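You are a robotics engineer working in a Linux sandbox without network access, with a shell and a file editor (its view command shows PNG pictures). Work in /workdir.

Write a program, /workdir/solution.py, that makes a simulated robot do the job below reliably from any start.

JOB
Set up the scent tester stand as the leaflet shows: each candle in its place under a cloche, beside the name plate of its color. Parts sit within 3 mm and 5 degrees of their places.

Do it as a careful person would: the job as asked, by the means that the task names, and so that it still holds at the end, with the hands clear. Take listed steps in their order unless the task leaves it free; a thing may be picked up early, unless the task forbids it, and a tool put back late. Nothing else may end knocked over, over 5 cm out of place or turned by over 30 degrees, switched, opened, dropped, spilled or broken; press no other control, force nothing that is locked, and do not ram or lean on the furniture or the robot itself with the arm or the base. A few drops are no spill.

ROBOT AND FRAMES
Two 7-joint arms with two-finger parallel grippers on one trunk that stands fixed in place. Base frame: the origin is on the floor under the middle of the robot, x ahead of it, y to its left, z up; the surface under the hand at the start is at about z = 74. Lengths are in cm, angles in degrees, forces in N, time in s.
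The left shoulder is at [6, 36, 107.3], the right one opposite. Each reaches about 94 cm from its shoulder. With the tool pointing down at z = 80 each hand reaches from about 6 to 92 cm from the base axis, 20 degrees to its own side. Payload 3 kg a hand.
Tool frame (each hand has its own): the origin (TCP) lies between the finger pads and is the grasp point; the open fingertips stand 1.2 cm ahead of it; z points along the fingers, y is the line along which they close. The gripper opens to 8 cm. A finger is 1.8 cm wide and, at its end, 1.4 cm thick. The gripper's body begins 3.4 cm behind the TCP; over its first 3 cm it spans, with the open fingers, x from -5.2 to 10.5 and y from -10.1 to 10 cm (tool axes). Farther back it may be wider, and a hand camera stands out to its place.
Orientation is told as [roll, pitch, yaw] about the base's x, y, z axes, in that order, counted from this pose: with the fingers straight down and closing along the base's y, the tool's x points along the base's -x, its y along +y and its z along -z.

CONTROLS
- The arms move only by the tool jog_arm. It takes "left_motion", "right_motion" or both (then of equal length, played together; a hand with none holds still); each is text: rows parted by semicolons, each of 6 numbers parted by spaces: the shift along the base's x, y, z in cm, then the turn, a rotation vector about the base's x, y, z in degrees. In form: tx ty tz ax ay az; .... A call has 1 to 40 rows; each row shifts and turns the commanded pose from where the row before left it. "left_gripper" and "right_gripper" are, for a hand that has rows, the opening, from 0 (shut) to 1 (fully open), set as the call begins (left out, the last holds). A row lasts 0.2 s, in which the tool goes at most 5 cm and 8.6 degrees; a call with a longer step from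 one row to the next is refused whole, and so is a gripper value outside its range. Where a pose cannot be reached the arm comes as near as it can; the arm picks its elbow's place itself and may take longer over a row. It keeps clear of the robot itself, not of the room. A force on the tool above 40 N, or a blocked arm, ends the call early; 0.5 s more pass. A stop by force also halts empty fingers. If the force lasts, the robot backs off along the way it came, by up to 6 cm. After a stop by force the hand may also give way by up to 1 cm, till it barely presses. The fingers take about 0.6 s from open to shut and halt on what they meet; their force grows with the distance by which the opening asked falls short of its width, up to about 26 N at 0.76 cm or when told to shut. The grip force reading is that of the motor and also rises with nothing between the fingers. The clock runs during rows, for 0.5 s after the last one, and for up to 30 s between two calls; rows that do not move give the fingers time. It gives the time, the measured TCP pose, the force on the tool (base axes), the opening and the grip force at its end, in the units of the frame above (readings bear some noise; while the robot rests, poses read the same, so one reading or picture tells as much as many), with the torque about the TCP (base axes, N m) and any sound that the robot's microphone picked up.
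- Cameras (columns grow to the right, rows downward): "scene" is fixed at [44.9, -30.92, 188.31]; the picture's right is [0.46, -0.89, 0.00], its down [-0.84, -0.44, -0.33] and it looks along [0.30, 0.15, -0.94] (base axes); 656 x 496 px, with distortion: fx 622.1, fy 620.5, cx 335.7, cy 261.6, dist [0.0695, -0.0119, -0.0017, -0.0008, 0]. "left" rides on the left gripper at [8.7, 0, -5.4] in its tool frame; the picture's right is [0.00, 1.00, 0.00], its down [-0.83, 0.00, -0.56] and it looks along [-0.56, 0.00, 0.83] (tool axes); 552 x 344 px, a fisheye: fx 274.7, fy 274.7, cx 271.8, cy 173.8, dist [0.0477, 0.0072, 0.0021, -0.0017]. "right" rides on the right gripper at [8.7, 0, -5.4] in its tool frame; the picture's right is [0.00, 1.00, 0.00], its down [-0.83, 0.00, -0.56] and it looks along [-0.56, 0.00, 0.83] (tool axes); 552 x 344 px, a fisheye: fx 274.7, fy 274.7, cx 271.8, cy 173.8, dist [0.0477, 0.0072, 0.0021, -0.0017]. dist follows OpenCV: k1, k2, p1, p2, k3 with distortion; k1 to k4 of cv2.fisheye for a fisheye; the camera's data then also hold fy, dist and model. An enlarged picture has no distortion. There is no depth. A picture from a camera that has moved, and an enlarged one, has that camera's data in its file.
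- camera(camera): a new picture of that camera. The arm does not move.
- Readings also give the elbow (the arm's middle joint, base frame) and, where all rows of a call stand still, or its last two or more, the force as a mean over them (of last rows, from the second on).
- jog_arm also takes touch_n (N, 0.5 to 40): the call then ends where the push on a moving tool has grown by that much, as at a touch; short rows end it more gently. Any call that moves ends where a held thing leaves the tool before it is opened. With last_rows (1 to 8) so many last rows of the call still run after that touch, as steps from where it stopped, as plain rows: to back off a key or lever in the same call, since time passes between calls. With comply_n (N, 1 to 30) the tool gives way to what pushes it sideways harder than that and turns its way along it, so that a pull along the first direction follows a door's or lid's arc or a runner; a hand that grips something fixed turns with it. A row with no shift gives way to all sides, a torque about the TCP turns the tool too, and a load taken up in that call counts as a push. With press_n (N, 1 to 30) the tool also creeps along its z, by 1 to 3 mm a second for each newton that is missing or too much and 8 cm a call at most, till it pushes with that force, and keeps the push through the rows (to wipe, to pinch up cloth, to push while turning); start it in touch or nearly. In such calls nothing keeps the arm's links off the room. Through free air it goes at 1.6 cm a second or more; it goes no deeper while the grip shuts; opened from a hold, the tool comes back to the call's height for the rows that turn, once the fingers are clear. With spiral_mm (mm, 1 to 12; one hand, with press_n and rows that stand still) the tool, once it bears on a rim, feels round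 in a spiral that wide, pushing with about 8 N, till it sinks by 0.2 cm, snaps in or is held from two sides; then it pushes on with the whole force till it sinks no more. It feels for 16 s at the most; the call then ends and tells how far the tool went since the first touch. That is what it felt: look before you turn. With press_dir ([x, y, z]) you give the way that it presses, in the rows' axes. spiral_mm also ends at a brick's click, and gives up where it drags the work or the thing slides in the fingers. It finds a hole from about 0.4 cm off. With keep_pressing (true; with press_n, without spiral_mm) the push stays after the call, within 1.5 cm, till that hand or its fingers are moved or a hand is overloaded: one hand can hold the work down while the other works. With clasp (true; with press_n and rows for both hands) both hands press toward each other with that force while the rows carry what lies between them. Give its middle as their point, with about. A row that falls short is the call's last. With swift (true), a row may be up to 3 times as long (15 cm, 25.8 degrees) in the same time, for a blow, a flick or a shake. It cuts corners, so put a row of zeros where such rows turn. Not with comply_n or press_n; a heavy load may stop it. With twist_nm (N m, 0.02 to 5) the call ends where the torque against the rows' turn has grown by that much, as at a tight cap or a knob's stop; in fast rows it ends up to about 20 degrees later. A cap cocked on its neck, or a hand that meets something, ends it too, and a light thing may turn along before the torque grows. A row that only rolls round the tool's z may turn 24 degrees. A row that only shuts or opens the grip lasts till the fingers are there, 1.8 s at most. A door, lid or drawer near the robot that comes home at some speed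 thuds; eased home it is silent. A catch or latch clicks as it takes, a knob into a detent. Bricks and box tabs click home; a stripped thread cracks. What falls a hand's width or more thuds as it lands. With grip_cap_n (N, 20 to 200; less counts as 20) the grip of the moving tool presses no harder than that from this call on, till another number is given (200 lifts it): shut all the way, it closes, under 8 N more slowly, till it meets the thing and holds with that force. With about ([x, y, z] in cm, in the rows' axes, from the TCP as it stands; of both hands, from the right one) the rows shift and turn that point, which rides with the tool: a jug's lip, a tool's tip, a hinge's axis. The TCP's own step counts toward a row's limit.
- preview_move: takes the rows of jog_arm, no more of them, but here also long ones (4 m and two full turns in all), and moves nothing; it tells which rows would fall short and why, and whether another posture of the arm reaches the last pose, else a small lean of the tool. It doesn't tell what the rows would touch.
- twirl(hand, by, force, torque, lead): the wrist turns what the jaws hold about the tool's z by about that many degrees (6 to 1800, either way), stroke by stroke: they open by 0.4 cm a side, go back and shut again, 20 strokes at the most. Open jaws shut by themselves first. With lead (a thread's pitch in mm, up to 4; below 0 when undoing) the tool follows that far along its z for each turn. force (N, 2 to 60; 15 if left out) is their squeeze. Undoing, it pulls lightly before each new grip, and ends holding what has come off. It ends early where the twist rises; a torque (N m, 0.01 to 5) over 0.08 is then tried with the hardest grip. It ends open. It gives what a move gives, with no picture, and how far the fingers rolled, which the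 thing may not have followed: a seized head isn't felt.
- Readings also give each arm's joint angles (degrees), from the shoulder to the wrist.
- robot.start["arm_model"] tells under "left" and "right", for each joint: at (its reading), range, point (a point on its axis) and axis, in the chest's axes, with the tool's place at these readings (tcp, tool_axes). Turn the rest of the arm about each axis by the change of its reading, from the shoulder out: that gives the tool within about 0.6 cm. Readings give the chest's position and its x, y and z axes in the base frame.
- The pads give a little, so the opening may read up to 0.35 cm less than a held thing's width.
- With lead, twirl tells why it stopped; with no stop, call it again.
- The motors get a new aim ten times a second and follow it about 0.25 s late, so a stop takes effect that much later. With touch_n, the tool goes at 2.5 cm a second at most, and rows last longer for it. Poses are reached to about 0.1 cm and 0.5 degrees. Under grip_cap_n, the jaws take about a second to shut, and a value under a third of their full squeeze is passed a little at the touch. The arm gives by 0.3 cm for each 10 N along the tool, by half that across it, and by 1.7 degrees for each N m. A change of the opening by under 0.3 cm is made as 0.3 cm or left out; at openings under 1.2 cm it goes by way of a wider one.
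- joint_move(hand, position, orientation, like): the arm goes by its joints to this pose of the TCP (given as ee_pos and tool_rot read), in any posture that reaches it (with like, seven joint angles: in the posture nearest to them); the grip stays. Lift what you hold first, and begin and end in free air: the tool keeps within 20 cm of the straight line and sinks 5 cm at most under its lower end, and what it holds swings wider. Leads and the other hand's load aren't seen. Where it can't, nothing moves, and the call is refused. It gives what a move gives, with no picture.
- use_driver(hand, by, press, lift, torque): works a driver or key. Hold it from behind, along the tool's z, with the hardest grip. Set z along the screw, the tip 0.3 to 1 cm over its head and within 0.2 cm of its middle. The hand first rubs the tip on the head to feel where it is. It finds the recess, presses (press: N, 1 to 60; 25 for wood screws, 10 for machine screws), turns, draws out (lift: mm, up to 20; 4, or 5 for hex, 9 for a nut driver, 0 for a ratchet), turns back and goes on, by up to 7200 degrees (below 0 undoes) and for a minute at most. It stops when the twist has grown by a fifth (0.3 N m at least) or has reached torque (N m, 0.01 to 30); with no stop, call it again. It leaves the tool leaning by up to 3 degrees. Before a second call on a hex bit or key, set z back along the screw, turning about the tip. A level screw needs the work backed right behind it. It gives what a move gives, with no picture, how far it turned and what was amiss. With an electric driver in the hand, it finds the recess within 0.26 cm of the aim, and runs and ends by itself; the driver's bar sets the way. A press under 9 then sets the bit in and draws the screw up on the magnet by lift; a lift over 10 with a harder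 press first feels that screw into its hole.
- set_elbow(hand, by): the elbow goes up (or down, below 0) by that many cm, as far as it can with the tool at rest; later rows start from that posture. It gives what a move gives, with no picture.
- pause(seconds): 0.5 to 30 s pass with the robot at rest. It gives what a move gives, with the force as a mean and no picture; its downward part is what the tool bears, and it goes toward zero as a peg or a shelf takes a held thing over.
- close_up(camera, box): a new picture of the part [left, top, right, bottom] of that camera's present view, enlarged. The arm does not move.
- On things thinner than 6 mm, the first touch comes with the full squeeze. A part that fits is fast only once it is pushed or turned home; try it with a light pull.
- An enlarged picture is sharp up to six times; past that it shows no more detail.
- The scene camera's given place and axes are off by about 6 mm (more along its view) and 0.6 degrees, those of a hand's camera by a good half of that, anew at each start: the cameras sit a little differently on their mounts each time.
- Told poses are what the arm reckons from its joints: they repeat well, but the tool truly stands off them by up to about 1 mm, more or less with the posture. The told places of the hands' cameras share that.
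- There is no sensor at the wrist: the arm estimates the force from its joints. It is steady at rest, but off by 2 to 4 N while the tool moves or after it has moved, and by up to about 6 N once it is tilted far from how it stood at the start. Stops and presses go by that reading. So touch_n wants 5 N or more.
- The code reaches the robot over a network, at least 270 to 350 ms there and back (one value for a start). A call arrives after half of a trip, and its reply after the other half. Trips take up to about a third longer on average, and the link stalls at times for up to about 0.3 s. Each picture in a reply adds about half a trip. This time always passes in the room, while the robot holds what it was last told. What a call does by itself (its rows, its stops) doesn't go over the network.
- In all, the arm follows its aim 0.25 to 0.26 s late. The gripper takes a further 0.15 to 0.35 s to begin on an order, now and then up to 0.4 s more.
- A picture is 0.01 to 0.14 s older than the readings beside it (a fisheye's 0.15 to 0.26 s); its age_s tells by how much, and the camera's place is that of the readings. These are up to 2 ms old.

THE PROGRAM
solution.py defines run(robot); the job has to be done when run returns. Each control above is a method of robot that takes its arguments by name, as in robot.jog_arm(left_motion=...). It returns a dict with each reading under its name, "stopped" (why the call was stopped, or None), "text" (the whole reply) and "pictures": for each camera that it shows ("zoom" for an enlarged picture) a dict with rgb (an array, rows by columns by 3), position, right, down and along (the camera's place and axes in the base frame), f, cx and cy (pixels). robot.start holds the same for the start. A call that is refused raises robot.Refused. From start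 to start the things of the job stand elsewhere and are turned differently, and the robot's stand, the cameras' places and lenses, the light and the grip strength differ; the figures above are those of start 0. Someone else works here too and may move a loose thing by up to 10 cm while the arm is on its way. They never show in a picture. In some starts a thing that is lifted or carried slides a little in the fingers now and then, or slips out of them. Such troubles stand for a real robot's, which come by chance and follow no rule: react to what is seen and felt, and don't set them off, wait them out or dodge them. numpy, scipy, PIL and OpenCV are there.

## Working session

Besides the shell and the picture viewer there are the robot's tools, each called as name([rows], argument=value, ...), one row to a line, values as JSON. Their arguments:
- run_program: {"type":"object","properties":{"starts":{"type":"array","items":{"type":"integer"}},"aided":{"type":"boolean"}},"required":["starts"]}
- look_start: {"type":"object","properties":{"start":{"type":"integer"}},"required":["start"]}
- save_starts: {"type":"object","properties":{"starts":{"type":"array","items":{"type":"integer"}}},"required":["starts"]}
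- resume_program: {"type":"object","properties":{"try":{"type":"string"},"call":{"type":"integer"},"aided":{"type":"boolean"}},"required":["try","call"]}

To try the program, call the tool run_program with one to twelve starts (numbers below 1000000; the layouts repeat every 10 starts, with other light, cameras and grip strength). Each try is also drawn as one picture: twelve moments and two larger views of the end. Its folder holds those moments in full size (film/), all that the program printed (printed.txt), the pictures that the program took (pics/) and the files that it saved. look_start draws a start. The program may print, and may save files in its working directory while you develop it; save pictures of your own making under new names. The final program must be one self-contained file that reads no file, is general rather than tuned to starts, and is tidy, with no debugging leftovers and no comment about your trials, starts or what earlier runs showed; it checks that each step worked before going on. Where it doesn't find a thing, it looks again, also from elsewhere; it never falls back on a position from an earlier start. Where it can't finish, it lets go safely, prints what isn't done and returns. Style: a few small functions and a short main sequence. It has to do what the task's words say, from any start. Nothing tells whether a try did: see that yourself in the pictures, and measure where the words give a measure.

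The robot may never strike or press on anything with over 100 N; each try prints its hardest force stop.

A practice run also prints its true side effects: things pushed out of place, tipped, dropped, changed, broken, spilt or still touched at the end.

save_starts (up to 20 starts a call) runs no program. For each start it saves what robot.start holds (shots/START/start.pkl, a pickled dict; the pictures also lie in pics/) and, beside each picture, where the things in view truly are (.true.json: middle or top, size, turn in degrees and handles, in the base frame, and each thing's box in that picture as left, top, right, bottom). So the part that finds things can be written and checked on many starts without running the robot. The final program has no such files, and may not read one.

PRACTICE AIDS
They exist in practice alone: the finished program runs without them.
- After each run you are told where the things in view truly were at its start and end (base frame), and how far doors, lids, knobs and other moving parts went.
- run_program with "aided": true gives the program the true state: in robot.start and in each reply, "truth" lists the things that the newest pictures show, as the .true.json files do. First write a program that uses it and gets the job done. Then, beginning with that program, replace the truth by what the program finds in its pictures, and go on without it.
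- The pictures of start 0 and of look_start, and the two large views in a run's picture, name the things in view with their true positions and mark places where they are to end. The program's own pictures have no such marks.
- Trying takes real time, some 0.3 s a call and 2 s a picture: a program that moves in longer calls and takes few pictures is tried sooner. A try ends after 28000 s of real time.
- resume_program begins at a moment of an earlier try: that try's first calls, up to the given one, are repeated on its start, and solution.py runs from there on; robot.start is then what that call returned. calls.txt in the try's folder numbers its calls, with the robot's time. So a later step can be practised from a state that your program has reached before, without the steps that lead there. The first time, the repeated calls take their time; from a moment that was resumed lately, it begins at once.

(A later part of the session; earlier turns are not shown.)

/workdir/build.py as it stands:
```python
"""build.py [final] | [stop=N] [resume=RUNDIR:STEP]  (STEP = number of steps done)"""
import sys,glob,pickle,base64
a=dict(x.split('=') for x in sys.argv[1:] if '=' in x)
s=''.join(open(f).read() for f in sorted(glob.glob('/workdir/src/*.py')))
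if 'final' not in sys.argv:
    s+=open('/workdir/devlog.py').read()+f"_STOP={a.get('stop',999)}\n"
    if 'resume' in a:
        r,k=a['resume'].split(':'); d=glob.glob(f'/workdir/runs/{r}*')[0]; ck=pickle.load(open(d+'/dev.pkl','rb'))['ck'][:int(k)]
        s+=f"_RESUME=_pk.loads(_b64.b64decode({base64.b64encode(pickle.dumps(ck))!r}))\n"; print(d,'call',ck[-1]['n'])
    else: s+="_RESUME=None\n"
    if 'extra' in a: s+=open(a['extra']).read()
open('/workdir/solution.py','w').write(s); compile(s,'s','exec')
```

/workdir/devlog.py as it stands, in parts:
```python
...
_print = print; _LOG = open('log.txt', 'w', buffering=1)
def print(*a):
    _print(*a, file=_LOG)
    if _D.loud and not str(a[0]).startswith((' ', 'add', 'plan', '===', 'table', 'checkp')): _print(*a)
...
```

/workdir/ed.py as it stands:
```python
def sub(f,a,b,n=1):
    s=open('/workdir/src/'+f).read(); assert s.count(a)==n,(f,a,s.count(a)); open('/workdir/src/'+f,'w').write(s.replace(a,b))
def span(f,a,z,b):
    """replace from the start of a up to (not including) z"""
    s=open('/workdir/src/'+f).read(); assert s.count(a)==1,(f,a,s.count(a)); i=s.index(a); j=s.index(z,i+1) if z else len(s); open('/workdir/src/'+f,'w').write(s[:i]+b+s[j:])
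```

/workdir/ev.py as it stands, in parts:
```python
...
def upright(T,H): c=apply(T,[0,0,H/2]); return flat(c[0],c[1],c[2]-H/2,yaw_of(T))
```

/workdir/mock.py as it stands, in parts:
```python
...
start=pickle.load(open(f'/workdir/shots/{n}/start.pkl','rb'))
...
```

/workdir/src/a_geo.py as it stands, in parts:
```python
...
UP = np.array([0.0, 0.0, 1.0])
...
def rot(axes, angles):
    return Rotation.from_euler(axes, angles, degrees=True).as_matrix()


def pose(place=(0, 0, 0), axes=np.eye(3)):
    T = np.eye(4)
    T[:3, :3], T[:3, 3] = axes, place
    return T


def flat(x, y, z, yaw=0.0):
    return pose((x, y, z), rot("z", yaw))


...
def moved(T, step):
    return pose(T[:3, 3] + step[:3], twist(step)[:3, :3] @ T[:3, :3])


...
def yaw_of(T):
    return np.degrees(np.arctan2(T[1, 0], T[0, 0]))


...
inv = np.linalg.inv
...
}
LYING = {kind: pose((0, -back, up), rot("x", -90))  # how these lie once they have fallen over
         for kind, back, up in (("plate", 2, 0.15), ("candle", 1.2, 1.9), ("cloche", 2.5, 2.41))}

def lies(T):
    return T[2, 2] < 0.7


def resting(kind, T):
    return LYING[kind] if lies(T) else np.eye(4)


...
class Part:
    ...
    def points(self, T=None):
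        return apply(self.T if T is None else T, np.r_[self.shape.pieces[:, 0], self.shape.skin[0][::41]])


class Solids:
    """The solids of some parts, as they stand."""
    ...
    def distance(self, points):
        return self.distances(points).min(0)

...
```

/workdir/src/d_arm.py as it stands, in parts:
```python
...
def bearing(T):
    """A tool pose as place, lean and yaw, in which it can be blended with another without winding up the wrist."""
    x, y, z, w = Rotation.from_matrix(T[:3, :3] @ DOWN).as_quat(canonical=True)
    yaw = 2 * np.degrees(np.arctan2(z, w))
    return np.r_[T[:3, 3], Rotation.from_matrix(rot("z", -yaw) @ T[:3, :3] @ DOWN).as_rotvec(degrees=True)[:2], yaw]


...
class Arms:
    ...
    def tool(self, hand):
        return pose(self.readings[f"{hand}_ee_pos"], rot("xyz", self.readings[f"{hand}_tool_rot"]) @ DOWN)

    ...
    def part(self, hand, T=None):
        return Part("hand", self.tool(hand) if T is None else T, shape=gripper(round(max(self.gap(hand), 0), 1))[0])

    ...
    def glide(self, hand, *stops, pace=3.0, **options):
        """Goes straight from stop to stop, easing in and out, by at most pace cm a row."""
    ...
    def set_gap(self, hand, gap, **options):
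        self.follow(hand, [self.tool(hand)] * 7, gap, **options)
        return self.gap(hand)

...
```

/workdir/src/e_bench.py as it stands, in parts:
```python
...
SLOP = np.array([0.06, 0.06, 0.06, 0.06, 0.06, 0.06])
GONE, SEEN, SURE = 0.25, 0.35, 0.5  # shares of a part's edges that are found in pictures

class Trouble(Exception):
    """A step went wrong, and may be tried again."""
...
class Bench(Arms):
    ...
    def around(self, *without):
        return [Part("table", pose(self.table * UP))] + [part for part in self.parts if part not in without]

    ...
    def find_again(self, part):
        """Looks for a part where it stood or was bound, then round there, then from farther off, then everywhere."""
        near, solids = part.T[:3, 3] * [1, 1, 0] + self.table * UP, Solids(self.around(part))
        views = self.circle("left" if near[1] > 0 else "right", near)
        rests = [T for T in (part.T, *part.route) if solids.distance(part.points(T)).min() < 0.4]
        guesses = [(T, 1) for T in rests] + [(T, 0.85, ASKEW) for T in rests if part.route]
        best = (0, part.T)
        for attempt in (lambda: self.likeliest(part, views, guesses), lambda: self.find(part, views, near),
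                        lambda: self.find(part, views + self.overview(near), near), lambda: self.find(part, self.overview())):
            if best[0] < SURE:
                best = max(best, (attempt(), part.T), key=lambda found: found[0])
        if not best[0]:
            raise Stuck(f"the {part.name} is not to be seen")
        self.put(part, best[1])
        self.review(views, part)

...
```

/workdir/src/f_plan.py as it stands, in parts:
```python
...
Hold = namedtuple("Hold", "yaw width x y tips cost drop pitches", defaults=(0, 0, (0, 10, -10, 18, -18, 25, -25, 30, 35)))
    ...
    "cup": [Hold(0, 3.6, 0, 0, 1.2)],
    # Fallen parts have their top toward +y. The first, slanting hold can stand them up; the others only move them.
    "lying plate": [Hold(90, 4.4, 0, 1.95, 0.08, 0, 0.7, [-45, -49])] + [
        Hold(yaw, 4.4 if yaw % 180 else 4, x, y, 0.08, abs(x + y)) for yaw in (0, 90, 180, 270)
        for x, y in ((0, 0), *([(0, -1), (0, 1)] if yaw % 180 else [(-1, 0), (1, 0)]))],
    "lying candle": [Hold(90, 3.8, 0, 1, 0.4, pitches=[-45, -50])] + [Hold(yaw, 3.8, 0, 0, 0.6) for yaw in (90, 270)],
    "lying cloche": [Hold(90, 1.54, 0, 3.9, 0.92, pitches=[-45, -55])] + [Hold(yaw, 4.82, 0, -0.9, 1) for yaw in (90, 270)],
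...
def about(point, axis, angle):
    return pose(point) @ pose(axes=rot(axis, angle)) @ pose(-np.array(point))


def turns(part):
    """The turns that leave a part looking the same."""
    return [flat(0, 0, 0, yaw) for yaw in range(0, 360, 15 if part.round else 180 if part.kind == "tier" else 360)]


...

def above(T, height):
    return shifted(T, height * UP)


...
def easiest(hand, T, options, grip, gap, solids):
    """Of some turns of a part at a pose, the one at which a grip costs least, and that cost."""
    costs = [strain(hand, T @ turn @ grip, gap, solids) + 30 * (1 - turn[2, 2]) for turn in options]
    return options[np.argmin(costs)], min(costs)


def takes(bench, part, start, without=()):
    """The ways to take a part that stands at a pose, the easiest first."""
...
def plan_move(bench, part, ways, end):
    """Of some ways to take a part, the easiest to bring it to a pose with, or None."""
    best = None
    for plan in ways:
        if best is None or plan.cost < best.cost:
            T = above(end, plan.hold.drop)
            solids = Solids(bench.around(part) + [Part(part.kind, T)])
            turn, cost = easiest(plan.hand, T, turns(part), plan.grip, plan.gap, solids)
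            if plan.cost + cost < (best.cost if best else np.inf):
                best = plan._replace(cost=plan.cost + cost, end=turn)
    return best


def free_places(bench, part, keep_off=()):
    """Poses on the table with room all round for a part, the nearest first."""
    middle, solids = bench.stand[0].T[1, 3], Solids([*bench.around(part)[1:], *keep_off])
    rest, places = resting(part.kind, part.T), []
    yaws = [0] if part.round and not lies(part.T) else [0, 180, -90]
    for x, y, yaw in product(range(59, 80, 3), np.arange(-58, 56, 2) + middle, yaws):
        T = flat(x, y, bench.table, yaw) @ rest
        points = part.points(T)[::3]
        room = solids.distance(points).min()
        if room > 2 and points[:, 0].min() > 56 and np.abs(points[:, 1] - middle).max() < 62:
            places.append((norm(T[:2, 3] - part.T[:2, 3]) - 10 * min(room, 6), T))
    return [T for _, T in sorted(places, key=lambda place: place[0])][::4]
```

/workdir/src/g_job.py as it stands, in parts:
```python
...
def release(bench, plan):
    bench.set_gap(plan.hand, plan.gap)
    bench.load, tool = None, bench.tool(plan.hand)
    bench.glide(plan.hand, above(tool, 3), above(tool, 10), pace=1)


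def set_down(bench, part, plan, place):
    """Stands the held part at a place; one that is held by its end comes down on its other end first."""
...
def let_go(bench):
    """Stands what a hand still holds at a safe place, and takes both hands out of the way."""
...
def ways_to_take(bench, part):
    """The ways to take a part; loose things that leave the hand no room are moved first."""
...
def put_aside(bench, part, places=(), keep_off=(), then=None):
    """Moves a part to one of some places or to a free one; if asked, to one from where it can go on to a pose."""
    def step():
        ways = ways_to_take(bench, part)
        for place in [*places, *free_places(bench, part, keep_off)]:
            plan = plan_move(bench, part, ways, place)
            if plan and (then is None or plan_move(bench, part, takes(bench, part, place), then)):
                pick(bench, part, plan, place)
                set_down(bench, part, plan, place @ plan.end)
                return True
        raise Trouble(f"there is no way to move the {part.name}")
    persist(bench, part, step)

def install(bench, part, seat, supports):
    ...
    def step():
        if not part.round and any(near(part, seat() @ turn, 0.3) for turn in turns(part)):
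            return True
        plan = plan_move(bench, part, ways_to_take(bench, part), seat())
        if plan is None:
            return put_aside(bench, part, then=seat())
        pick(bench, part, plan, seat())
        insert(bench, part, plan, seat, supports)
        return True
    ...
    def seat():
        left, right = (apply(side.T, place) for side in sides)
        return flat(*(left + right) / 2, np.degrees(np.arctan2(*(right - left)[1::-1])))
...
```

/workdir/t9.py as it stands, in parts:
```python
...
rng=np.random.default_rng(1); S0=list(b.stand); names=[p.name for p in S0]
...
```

```bash
cd /workdir; c(){ sed 's/  */ /g;s/\[ /[/g;s/ \]/]/g' runs/$1/log.txt | awk '/measure yellow plate/{p=1} p' | grep -v "^add\| q [lr] \| err " | grep -v "refit [^y]\|refit yellow candle" | sed -E 's/(FOUND [a-z ]*\[[^]]*\]) \[[^]]*\]/\1/'| cut -c1-200 | head -$2; }; c 034_start101 12; echo; c 034_start103 9; echo; c 034_start107 16; grep -c UNWIND runs/034*/log.txt
```

```text
 #503 f310 measure yellow plate at [79.32 17.12 80.69 -0.31 0.29 -90.41] moved [0.05 -0.02 0.17 0.09 -0.09 0.09] sh 0.81 gap 0.3 dT=[0.04 0.01 -0.01] dyaw=0.6 tilt=0
 #534 UNWIND right [-26.2, 5.4, 50.3, 115.9, -4.9, 60.7, 26.2] -> [-36.3, 5.6, 5.5, 110.1, -0.6, 64.1, -30.8]
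 #542 FOUND yellow plate [78.99 17.27 74.43 -0.19 0.2 -90.48] dT=[6.59 -0.43 -0.07] dyaw=0.5 tilt=90
plan yellow plate ->[69.57 -4.12 78.84] left cost 4.09 (0.0, 0.3, 0.0, 0.0, 1.8, 2.7, 0.0) tool0 [79. 17.26 77.43 -0.19 0.2 -90.48] tool1 [69.57 -4.14 81.84 -0.12 0.21 -89.15] 0.0s
 #545 f328 refit yellow plate at [79.23 17.1 74.44 -0.23 0.21 -90.66] moved [0.24 -0.17 -0.18] sh 0.59 dT=[6.84 -0.6 -0.06] dyaw=0.3 tilt=90
 #547 jog l [79.27, 17.06, 77.35] F [-0.5, 0.3, -0.6] gap 2.0 0.1
 #548 jog l [79.2, 17.07, 77.39] F [-0.8, 0.3, -2.3] gap 0.0 17.3
Trying again: the fingers missed the yellow plate.
 #581 FOUND yellow plate [78.97 17.36 74.42 -0.1 0.22 -90.57] dT=[6.57 -0.35 -0.08] dyaw=0.4 tilt=90
plan yellow plate ->[69.57 -4.12 78.84] left cost 4.31 (0.0, 0.3, 0.0, 0.0, 2.5, 3.75, 0.0) tool0 [78.98 17.35 78.12 -0.1 0.22 -90.57] tool1 [69.57 -4.14 82.54 -0.12 0.21 -89.15] 0.0s
 #584 f354 refit yellow plate at [79.26 17.38 74.42 -0.1 0.23 -89.45] moved [0.29 0.02 1.12] sh 0.57 dT=[6.86 -0.33 -0.08] dyaw=1.6 tilt=90
 #586 jog l [79.32, 17.4, 78.17] F [-2.1, -0.9, 0.3] gap 2.05 0.1

 #283 f189 measure yellow plate at [79.14 12.13 80.74 -0.58 -0.37 -90.15] moved [-0.04 0.08 0.28 -0.07 0.08 -0.05] sh 0.82 gap 0.3 dT=[-0.04 0.15 0.14] dyaw=-0.2 tilt=0
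 #323 FOUND yellow plate [78.89 13. 74.45 -0.01 0.1 -89.84] dT=[2.29 0.6 0.65] dyaw=-8.8 tilt=150
plan yellow plate ->[66.8 -9.36 78.86] left cost 2.92 (0.0, 0.3, 0.0, 0.0, 1.1, 1.65, 0.0) tool0 [78.89 13. 76.75 -0.01 0.1 -89.84] tool1 [66.8 -9.35 81.16 -0.15 -0.26 -90.33] 0.0s
 #326 f203 refit yellow plate at [79.12 13.34 74.46 -0.01 0.09 -89.57] moved [0.23 0.34 0.27] sh 0.58 dT=[2.52 0.94 0.66] dyaw=-8.6 tilt=150
 #328 jog l [79.15, 13.31, 76.85] F [-0.6, 1.9, 1.3] gap 2.02 0.1
 #329 jog l [79.11, 13.3, 76.75] F [-0.8, 1.3, 0.1] gap 0.0 3.9
Trying again: the fingers missed the yellow plate.
 #365 FOUND yellow plate [78.94 13.16 74.42 0.2 0.05 -89.98] dT=[2.43 0.86 0.72] dyaw=-9.0 tilt=144
plan yellow plate ->[66.8 -9.36 78.86] left cost 2.85 (0.0, 0.3, 0.0, 0.0, 1.1, 1.65, 0.0) tool0 [78.93 13.16 76.72 0.2 0.05 -89.98] tool1 [66.8 -9.35 81.16 -0.15 -0.26 -90.33] 0.0s

 #222 f157 measure yellow plate at [79.2 7.1 80.84 -0.97 0.55 -90.5] moved [-0.03 0.11 0.22 -0.05 0.07 0.] sh 0.72 gap 0.31 dT=[0.04 -0.02 0.24] dyaw=-0.5 tilt=1
 #235 FOUND yellow plate [74.09 9.24 74.42 0.09 0.02 -88.57] dT=[-0.11 0.04 0.42] dyaw=0.4 tilt=0
plan yellow plate ->[68.7 -13.07 78.9] left cost 2.09 (0.0, 0.3, 0.0, 0.0, 1.1, 1.65, 0.0) tool0 [74.09 9.24 76.72 0.09 0.02 -88.57] tool1 [68.7 -13.07 81.2 -0.01 0.07 -89.97] 0.0s
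 #237 f168 refit yellow plate at [74.2 9.2 74.44 0.28 -0.01 -88.99] moved [0.1 -0.04 -0.42] sh 0.79 dT=[-0.01 0. 0.44] dyaw=0.0 tilt=0
 #239 jog l [74.2, 9.27, 76.7] F [2.3, -0.3, 0.9] gap 1.99 0.1
 #240 jog l [74.2, 9.29, 76.7] F [1.9, -1.3, -1.3] gap 0.31 18.0
 #242 f174 measure yellow plate at [74.16 9.16 80.32 -0.18 0.1 -89.24] moved [-0.01 -0.12 -0.12 -0.1 0.08 -0.04] sh 0.74 gap 0.31 dT=[-0.03 -0.05 0.32] dyaw=-0.2 tilt=0
 #244 f175 measure yellow plate at [68.7 -12.86 89.1 0.41 0.04 -90.18] moved [-0.02 0.2 0.23 0.03 0.11 -0.04] sh 0.77 gap 0.31 dT=[-0.01 0.14 0.5] dyaw=-0.2 tilt=1
checkpoints [35, 101, 191] cpu=425
runs/034_start100/log.txt:1
runs/034_start101/log.txt:6
runs/034_start103/log.txt:1
runs/034_start107/log.txt:2
```

```bash
cd /workdir; c(){ sed 's/  */ /g;s/\[ /[/g;s/ \]/]/g' runs/$1/log.txt | awk '/measure yellow plate/{p=1} p' | grep -v "^add\| q [lr] \| err " | grep -v "refit [^y]\|refit yellow candle" | sed -E 's/(FOUND [a-z ]*\[[^]]*\]) \[[^]]*\]/\1/'| cut -c1-200 | head -$2; }; c 034_start100 12
python - <<'E'
from ed import *
f='a_geo.py'
span(f,'LYING = {','def lies','''LYING = {  # how these lie once they have fallen over, with their top toward +y; the cloche rests on its knob
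    "plate": pose((0, -2, 0.15), rot("x", -90)), "candle": pose((0, -1.2, 1.9), rot("x", -90)),
    "cloche": pose((0, -2.87, 3.55), rot("x", -118))}


''')
f='f_plan.py'
span(f,'    # Fallen parts have','    "lying plate"','''    # The first, slanting hold on a lying plate can bring it to its slot; the others can only turn it.
''')
span(f,'    "lying candle": [','PINCH = ','''    "lying candle": [Hold(yaw, 3.8, 0, 0, 0.6) for yaw in (90, 270)],
    "lying cloche": [Hold(yaw, 4.82, 0, -0.5, 1.35, pitches=(0, 18, -18, 32, -35, -57)) for yaw in (90, 270)],
}
''')
sub(f,'''def above(T''','''def tilts(part):
    """A round part on the edge of its foot, from where it falls upright."""
    return [turn @ about((0, part.shape.solids[0, 3], 0), "x", -24) for turn in turns(part)]


def above(T''')
sub(f,'''    best = None
    for plan in ways:''','''    best, options = None, tilts(part) if part.round and lies(part.T) and not lies(end) else turns(part)
    for plan in ways:''')
sub(f,'''            solids = Solids(bench.around(part) + [Part(part.kind, T)])
            turn, cost = easiest(plan.hand, T, turns(part), plan.grip, plan.gap, solids)''','''            turn, cost = easiest(plan.hand, T, options, plan.grip, plan.gap, Solids(bench.around(part)))''')
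sub(f,'''def free_places(bench, part, keep_off=()):
    """Poses on the table with room all round for a part, the nearest first."""''','''def free_places(bench, part, rest, keep_off=()):
    """Poses on the table with room all round for a part that rests in some way, the nearest first."""''')
sub(f,'''    rest, places = resting(part.kind, part.T), []
    yaws = [0] if part.round and not lies(part.T) else [0, 180, -90]
''','''    places, yaws = [], [0] if part.round and not lies(rest) else [0, 180, -90]
''')
f='g_job.py'
sub(f,'free_places(bench, part, keep_off)]:','free_places(bench, part, resting(part.kind, part.T), keep_off)]:')
sub(f,'''                set_down(bench, part, plan, place @ plan.end)
''','''                set_down(bench, part, plan, place @ plan.end)
                if lies(part.route[0]):
                    bench.lost.append(part)  # it settles as it is let go
''')
sub(f,'''        plan = plan_move(bench, part, ways_to_take(bench, part), seat())
''','''        if part.round and lies(part.T):
            places = free_places(bench, part, np.eye(4))[:5]
            return put_aside(bench, part, places, then=places[0])
        plan = plan_move(bench, part, ways_to_take(bench, part), seat())
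''')
f='e_bench.py'
sub(f,'GONE, SEEN, SURE = 0.25, 0.35, 0.5  # shares of a part\'s edges that are found in pictures','GONE, SEEN, SURE = 0.25, 0.35, 0.55  # shares of a part\'s edges that are found in pictures')
sub(f,'if best[0] < SURE:','if best[0] < SURE + 0.13 * (part.kind == "plate"):  # an empty slot looks much like a plate from above')
E
grep -n "def put_aside" -A16 src/g_job.py
```

```text
 #251 f153 measure yellow plate at [79.14 12.05 80.66 -0.68 -0.01 -90.19] moved [-0.07 0.06 0.09 -0.11 -0.02 0.11] sh 0.70 gap 0.3 dT=[-0.04 -0.05 0.16] dyaw=-0.2 tilt=1
 #264 FOUND yellow plate [73.8 12.09 74.17 -89.56 0.32 68.01] dT=[-0.05 0.04 0.09] dyaw=0.0 tilt=90
=== step 2 put_aside yellow plate call 264 t=1003 cpu=620
plan yellow plate ->[59. 30.1 74.03] left cost 2.47 (270.0, 4.4, 0.0, 0.0, 0.08, 0.0, 0.0) tool0 [71.96 12.84 75.32 -0.32 0.44 -21.99] tool1 [59. 32.1 75.16 0. 0. -90.] 0.1s
plan yellow plate ->[66.11 -7.58 78.9] left cost 4.93 (90.0, 4.4, 0.0, 1.95, 0.08, 0.0, 0.7) tool0 [70.15 13.57 75.6 0.37 48.56 158.16] tool1 [64.74 -7.5 82.86 -0.12 -40.7 -3.02] 0.0s
 #266 f168 refit yellow plate at [73.89 12.06 74.15 -89.87 0.39 68.08] moved [0.09 -0.03 0.07] sh 0.70 dT=[0.04 0. 0.05] dyaw=0.1 tilt=90
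 #268 jog l [72.03, 12.77, 75.27] F [2.0, 1.5, 1.6] gap 5.19 0.0
 #269 jog l [72.02, 12.77, 75.26] F [2.1, 1.3, 2.5] gap 4.32 17.0
 #271 f174 measure yellow plate at [73.84 12.01 80.12 -89.44 -0.26 67.87] moved [0. -0.04 0.05 0.41 0.33 -0.33] sh 0.80 gap 4.32 dT=[0.09 -0.04 0.04] dyaw=-0.1 tilt=90
 #273 f175 measure yellow plate at [59. 30.13 78.97 -89.81 0.36 0.28] moved [-0.02 0.03 -0.08 0.24 0.22 0.3] sh 0.76 gap 4.32 dT=[-0.01 -0.07 -0.02] dyaw=0.3 tilt=91
 #275 jog l [59.07, 32.1, 75.27] F [2.5, 0.3, -2.1] gap 4.32 17.4
 #275 STOP stopped in row 18 (left hand): the force on the tool changed by as much as was asked; the [59.07, 32.1, 75.27] [2.5, 0.3, -2.1]
177:def put_aside(bench, part, places=(), keep_off=(), then=None):
178-    """Moves a part to one of some places or to a free one; if asked, to one from where it can go on to a pose."""
179-    def step():
180-        ways = ways_to_take(bench, part)
181-        for place in [*places, *free_places(bench, part, resting(part.kind, part.T), keep_off)]:
182-            plan = plan_move(bench, part, ways, place)
183-            if plan and (then is None or plan_move(bench, part, takes(bench, part, place), then)):
184-                pick(bench, part, plan, place)
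185-                set_down(bench, part, plan, place @ plan.end)
186-                if lies(part.route[0]):
187-                    bench.lost.append(part)  # it settles as it is let go
188-                return True
189-        raise Trouble(f"there is no way to move the {part.name}")
190-    persist(bench, part, step)
191-
192-
193-def install(bench, part, seat, supports):
```

```bash
cd /workdir; python - <<'E'
from ed import *
sub('g_job.py','''    bench.glide(plan.hand, above(tool, 3), above(tool, 10), pace=1)''','''    clear = above(tool, 3) if tool[2, 2] < -0.6 else tool @ pose(-4 * UP)
    bench.glide(plan.hand, clear, above(clear, 7), pace=1)''')
E
cat > x2.py <<'E'

_pick0 = pick; _rng = np.random.default_rng(int(_tm.time() * 1e6) % 99991); _seen = {}
_plates = set(_rng.permutation(4)[:2]); _cl = list(_rng.permutation(4)[:2])
def pick(b, part, plan, goal):
    _pick0(b, part, plan, goal)
    mine = _seen.setdefault(part.kind, [])
    if part in mine or len(b.stand) < 6: return
    mine.append(part); k = len(mine) - 1
    if part.kind == 'plate' and k in _plates: tilt, sh = _rng.normal() * 4, _rng.normal(size=2) * .4
    elif part.kind == 'cloche' and k in _cl: tilt, sh = (42 if k == _cl[0] else 8) * _rng.choice([-1, 1]), np.zeros(2)
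    else: return
    T = b.tool(plan.hand)
    b.glide(plan.hand, moved(T, np.r_[sh, -_rng.uniform(1.5, 3), T[:3, 1] * tilt]), pace=1)
    part.T = b.tool(plan.hand) @ inv(plan.grip)
    b.set_gap(plan.hand, 6); b.load = None
    raise Trouble(f'INJECTED drop of {part.name} tilt {tilt:.0f}')
_install0 = install
def install(b, part, *a):
    try: return _install0(b, part, *a)
    except Stuck as e:
        print('SKIP', e); b.lost = []; b.parts.remove(part); let_go(b)
E
cat > t12.py <<'E'
exec(open('/workdir/t9.py').read().split('def trial')[0])
y0=base.T[1,3]; part=S0[17]; b.stand[:]=S0[:17]; b.parts.remove(S0[18]); res=[]
while len(res)<14:
    T=flat(rng.uniform(58,86),y0+rng.uniform(-55,-18),b.table,rng.uniform(0,360))@LYING['cloche']
    if Solids(b.around(part)[1:]).distance(part.points(T)).min()<0: continue
    part.T=T; t0=time.process_time(); ways=takes(b,part,T); up=free_places(b,part,np.eye(4))[:5]; r='NOTAKE' if not ways else 'NONE'
    for k,place in enumerate([*up,*free_places(b,part,LYING['cloche'])][:40]):
        pl=plan_move(b,part,ways,place)
        if pl and plan_move(b,part,takes(b,part,place),up[0]): r=f'{k} {pl.hand} {pl.cost:.1f} {bearing(T@pl.start@pl.grip)[3:].round()} {bearing(place@pl.end@pl.grip)[3:].round()}'; break
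    res.append(r); _print(T[:2,3].round(),round(yaw_of(T)),r,f'{time.process_time()-t0:.0f}s')
E
OMP_NUM_THREADS=1 timeout 570 python mock.py 2 "exec(open('/workdir/t12.py').read())" 2>&1 | tail -15 | sed 's/  */ /g' & sh mk.sh 7; wait
```

```text
--- 7: The stand is set up. 
The stand is set up.
[ 75. -31.] 52 7 right 2.6 [ 0. 18. -38.] [ 0. 18. 90.] 1s
[ 58. -34.] -166 0 right 5.6 [ 0. -32. 104.] [ -0. 62. -15.] 5s
[ 70. -34.] 109 6 right 0.8 [ 0. 0. 19.] [-0. 0. 90.] 2s
[ 72. -57.] 145 0 right 5.6 [ -0. -32. 55.] [-0. 62. 60.] 4s
[ 61. -55.] -90 5 right 0.8 [ 0. -0. 0.] [ 0. -0. -90.] 2s
[ 84. -35.] -165 0 right 6.5 [-14. -32. 102.] [ -0. 62. -75.] 3s
[ 65. -61.] -11 6 right 1.0 [-0. -0. 79.] [ 0. -0. -90.] 3s
[ 70. -58.] -136 5 right 0.8 [ 0. -0. -46.] [ 0. -0. -90.] 2s
[ 60. -42.] 165 0 right 5.5 [ -0. -32. 75.] [-0. 62. -0.] 5s
[ 57. -42.] -53 0 right 5.6 [ -0. -32. -143.] [-0. 62. -0.] 5s
[ 72. -56.] -58 5 right 1.7 [13. 1. 25.] [ 0. -0. -90.] 2s
[ 60. -33.] -114 0 right 7.3 [ -0. 57. -24.] [ 0. -37. 75.] 4s
[ 77. -58.] -71 5 right 0.9 [ 0. 0. 19.] [ 0. -0. -90.] 1s
[ 61. -63.] -52 0 right 5.8 [ -0. -32. -142.] [ -0. 62. -75.] 5s
```

```bash
cd /workdir; python build.py extra=x2.py
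```

```text
(no output)
```

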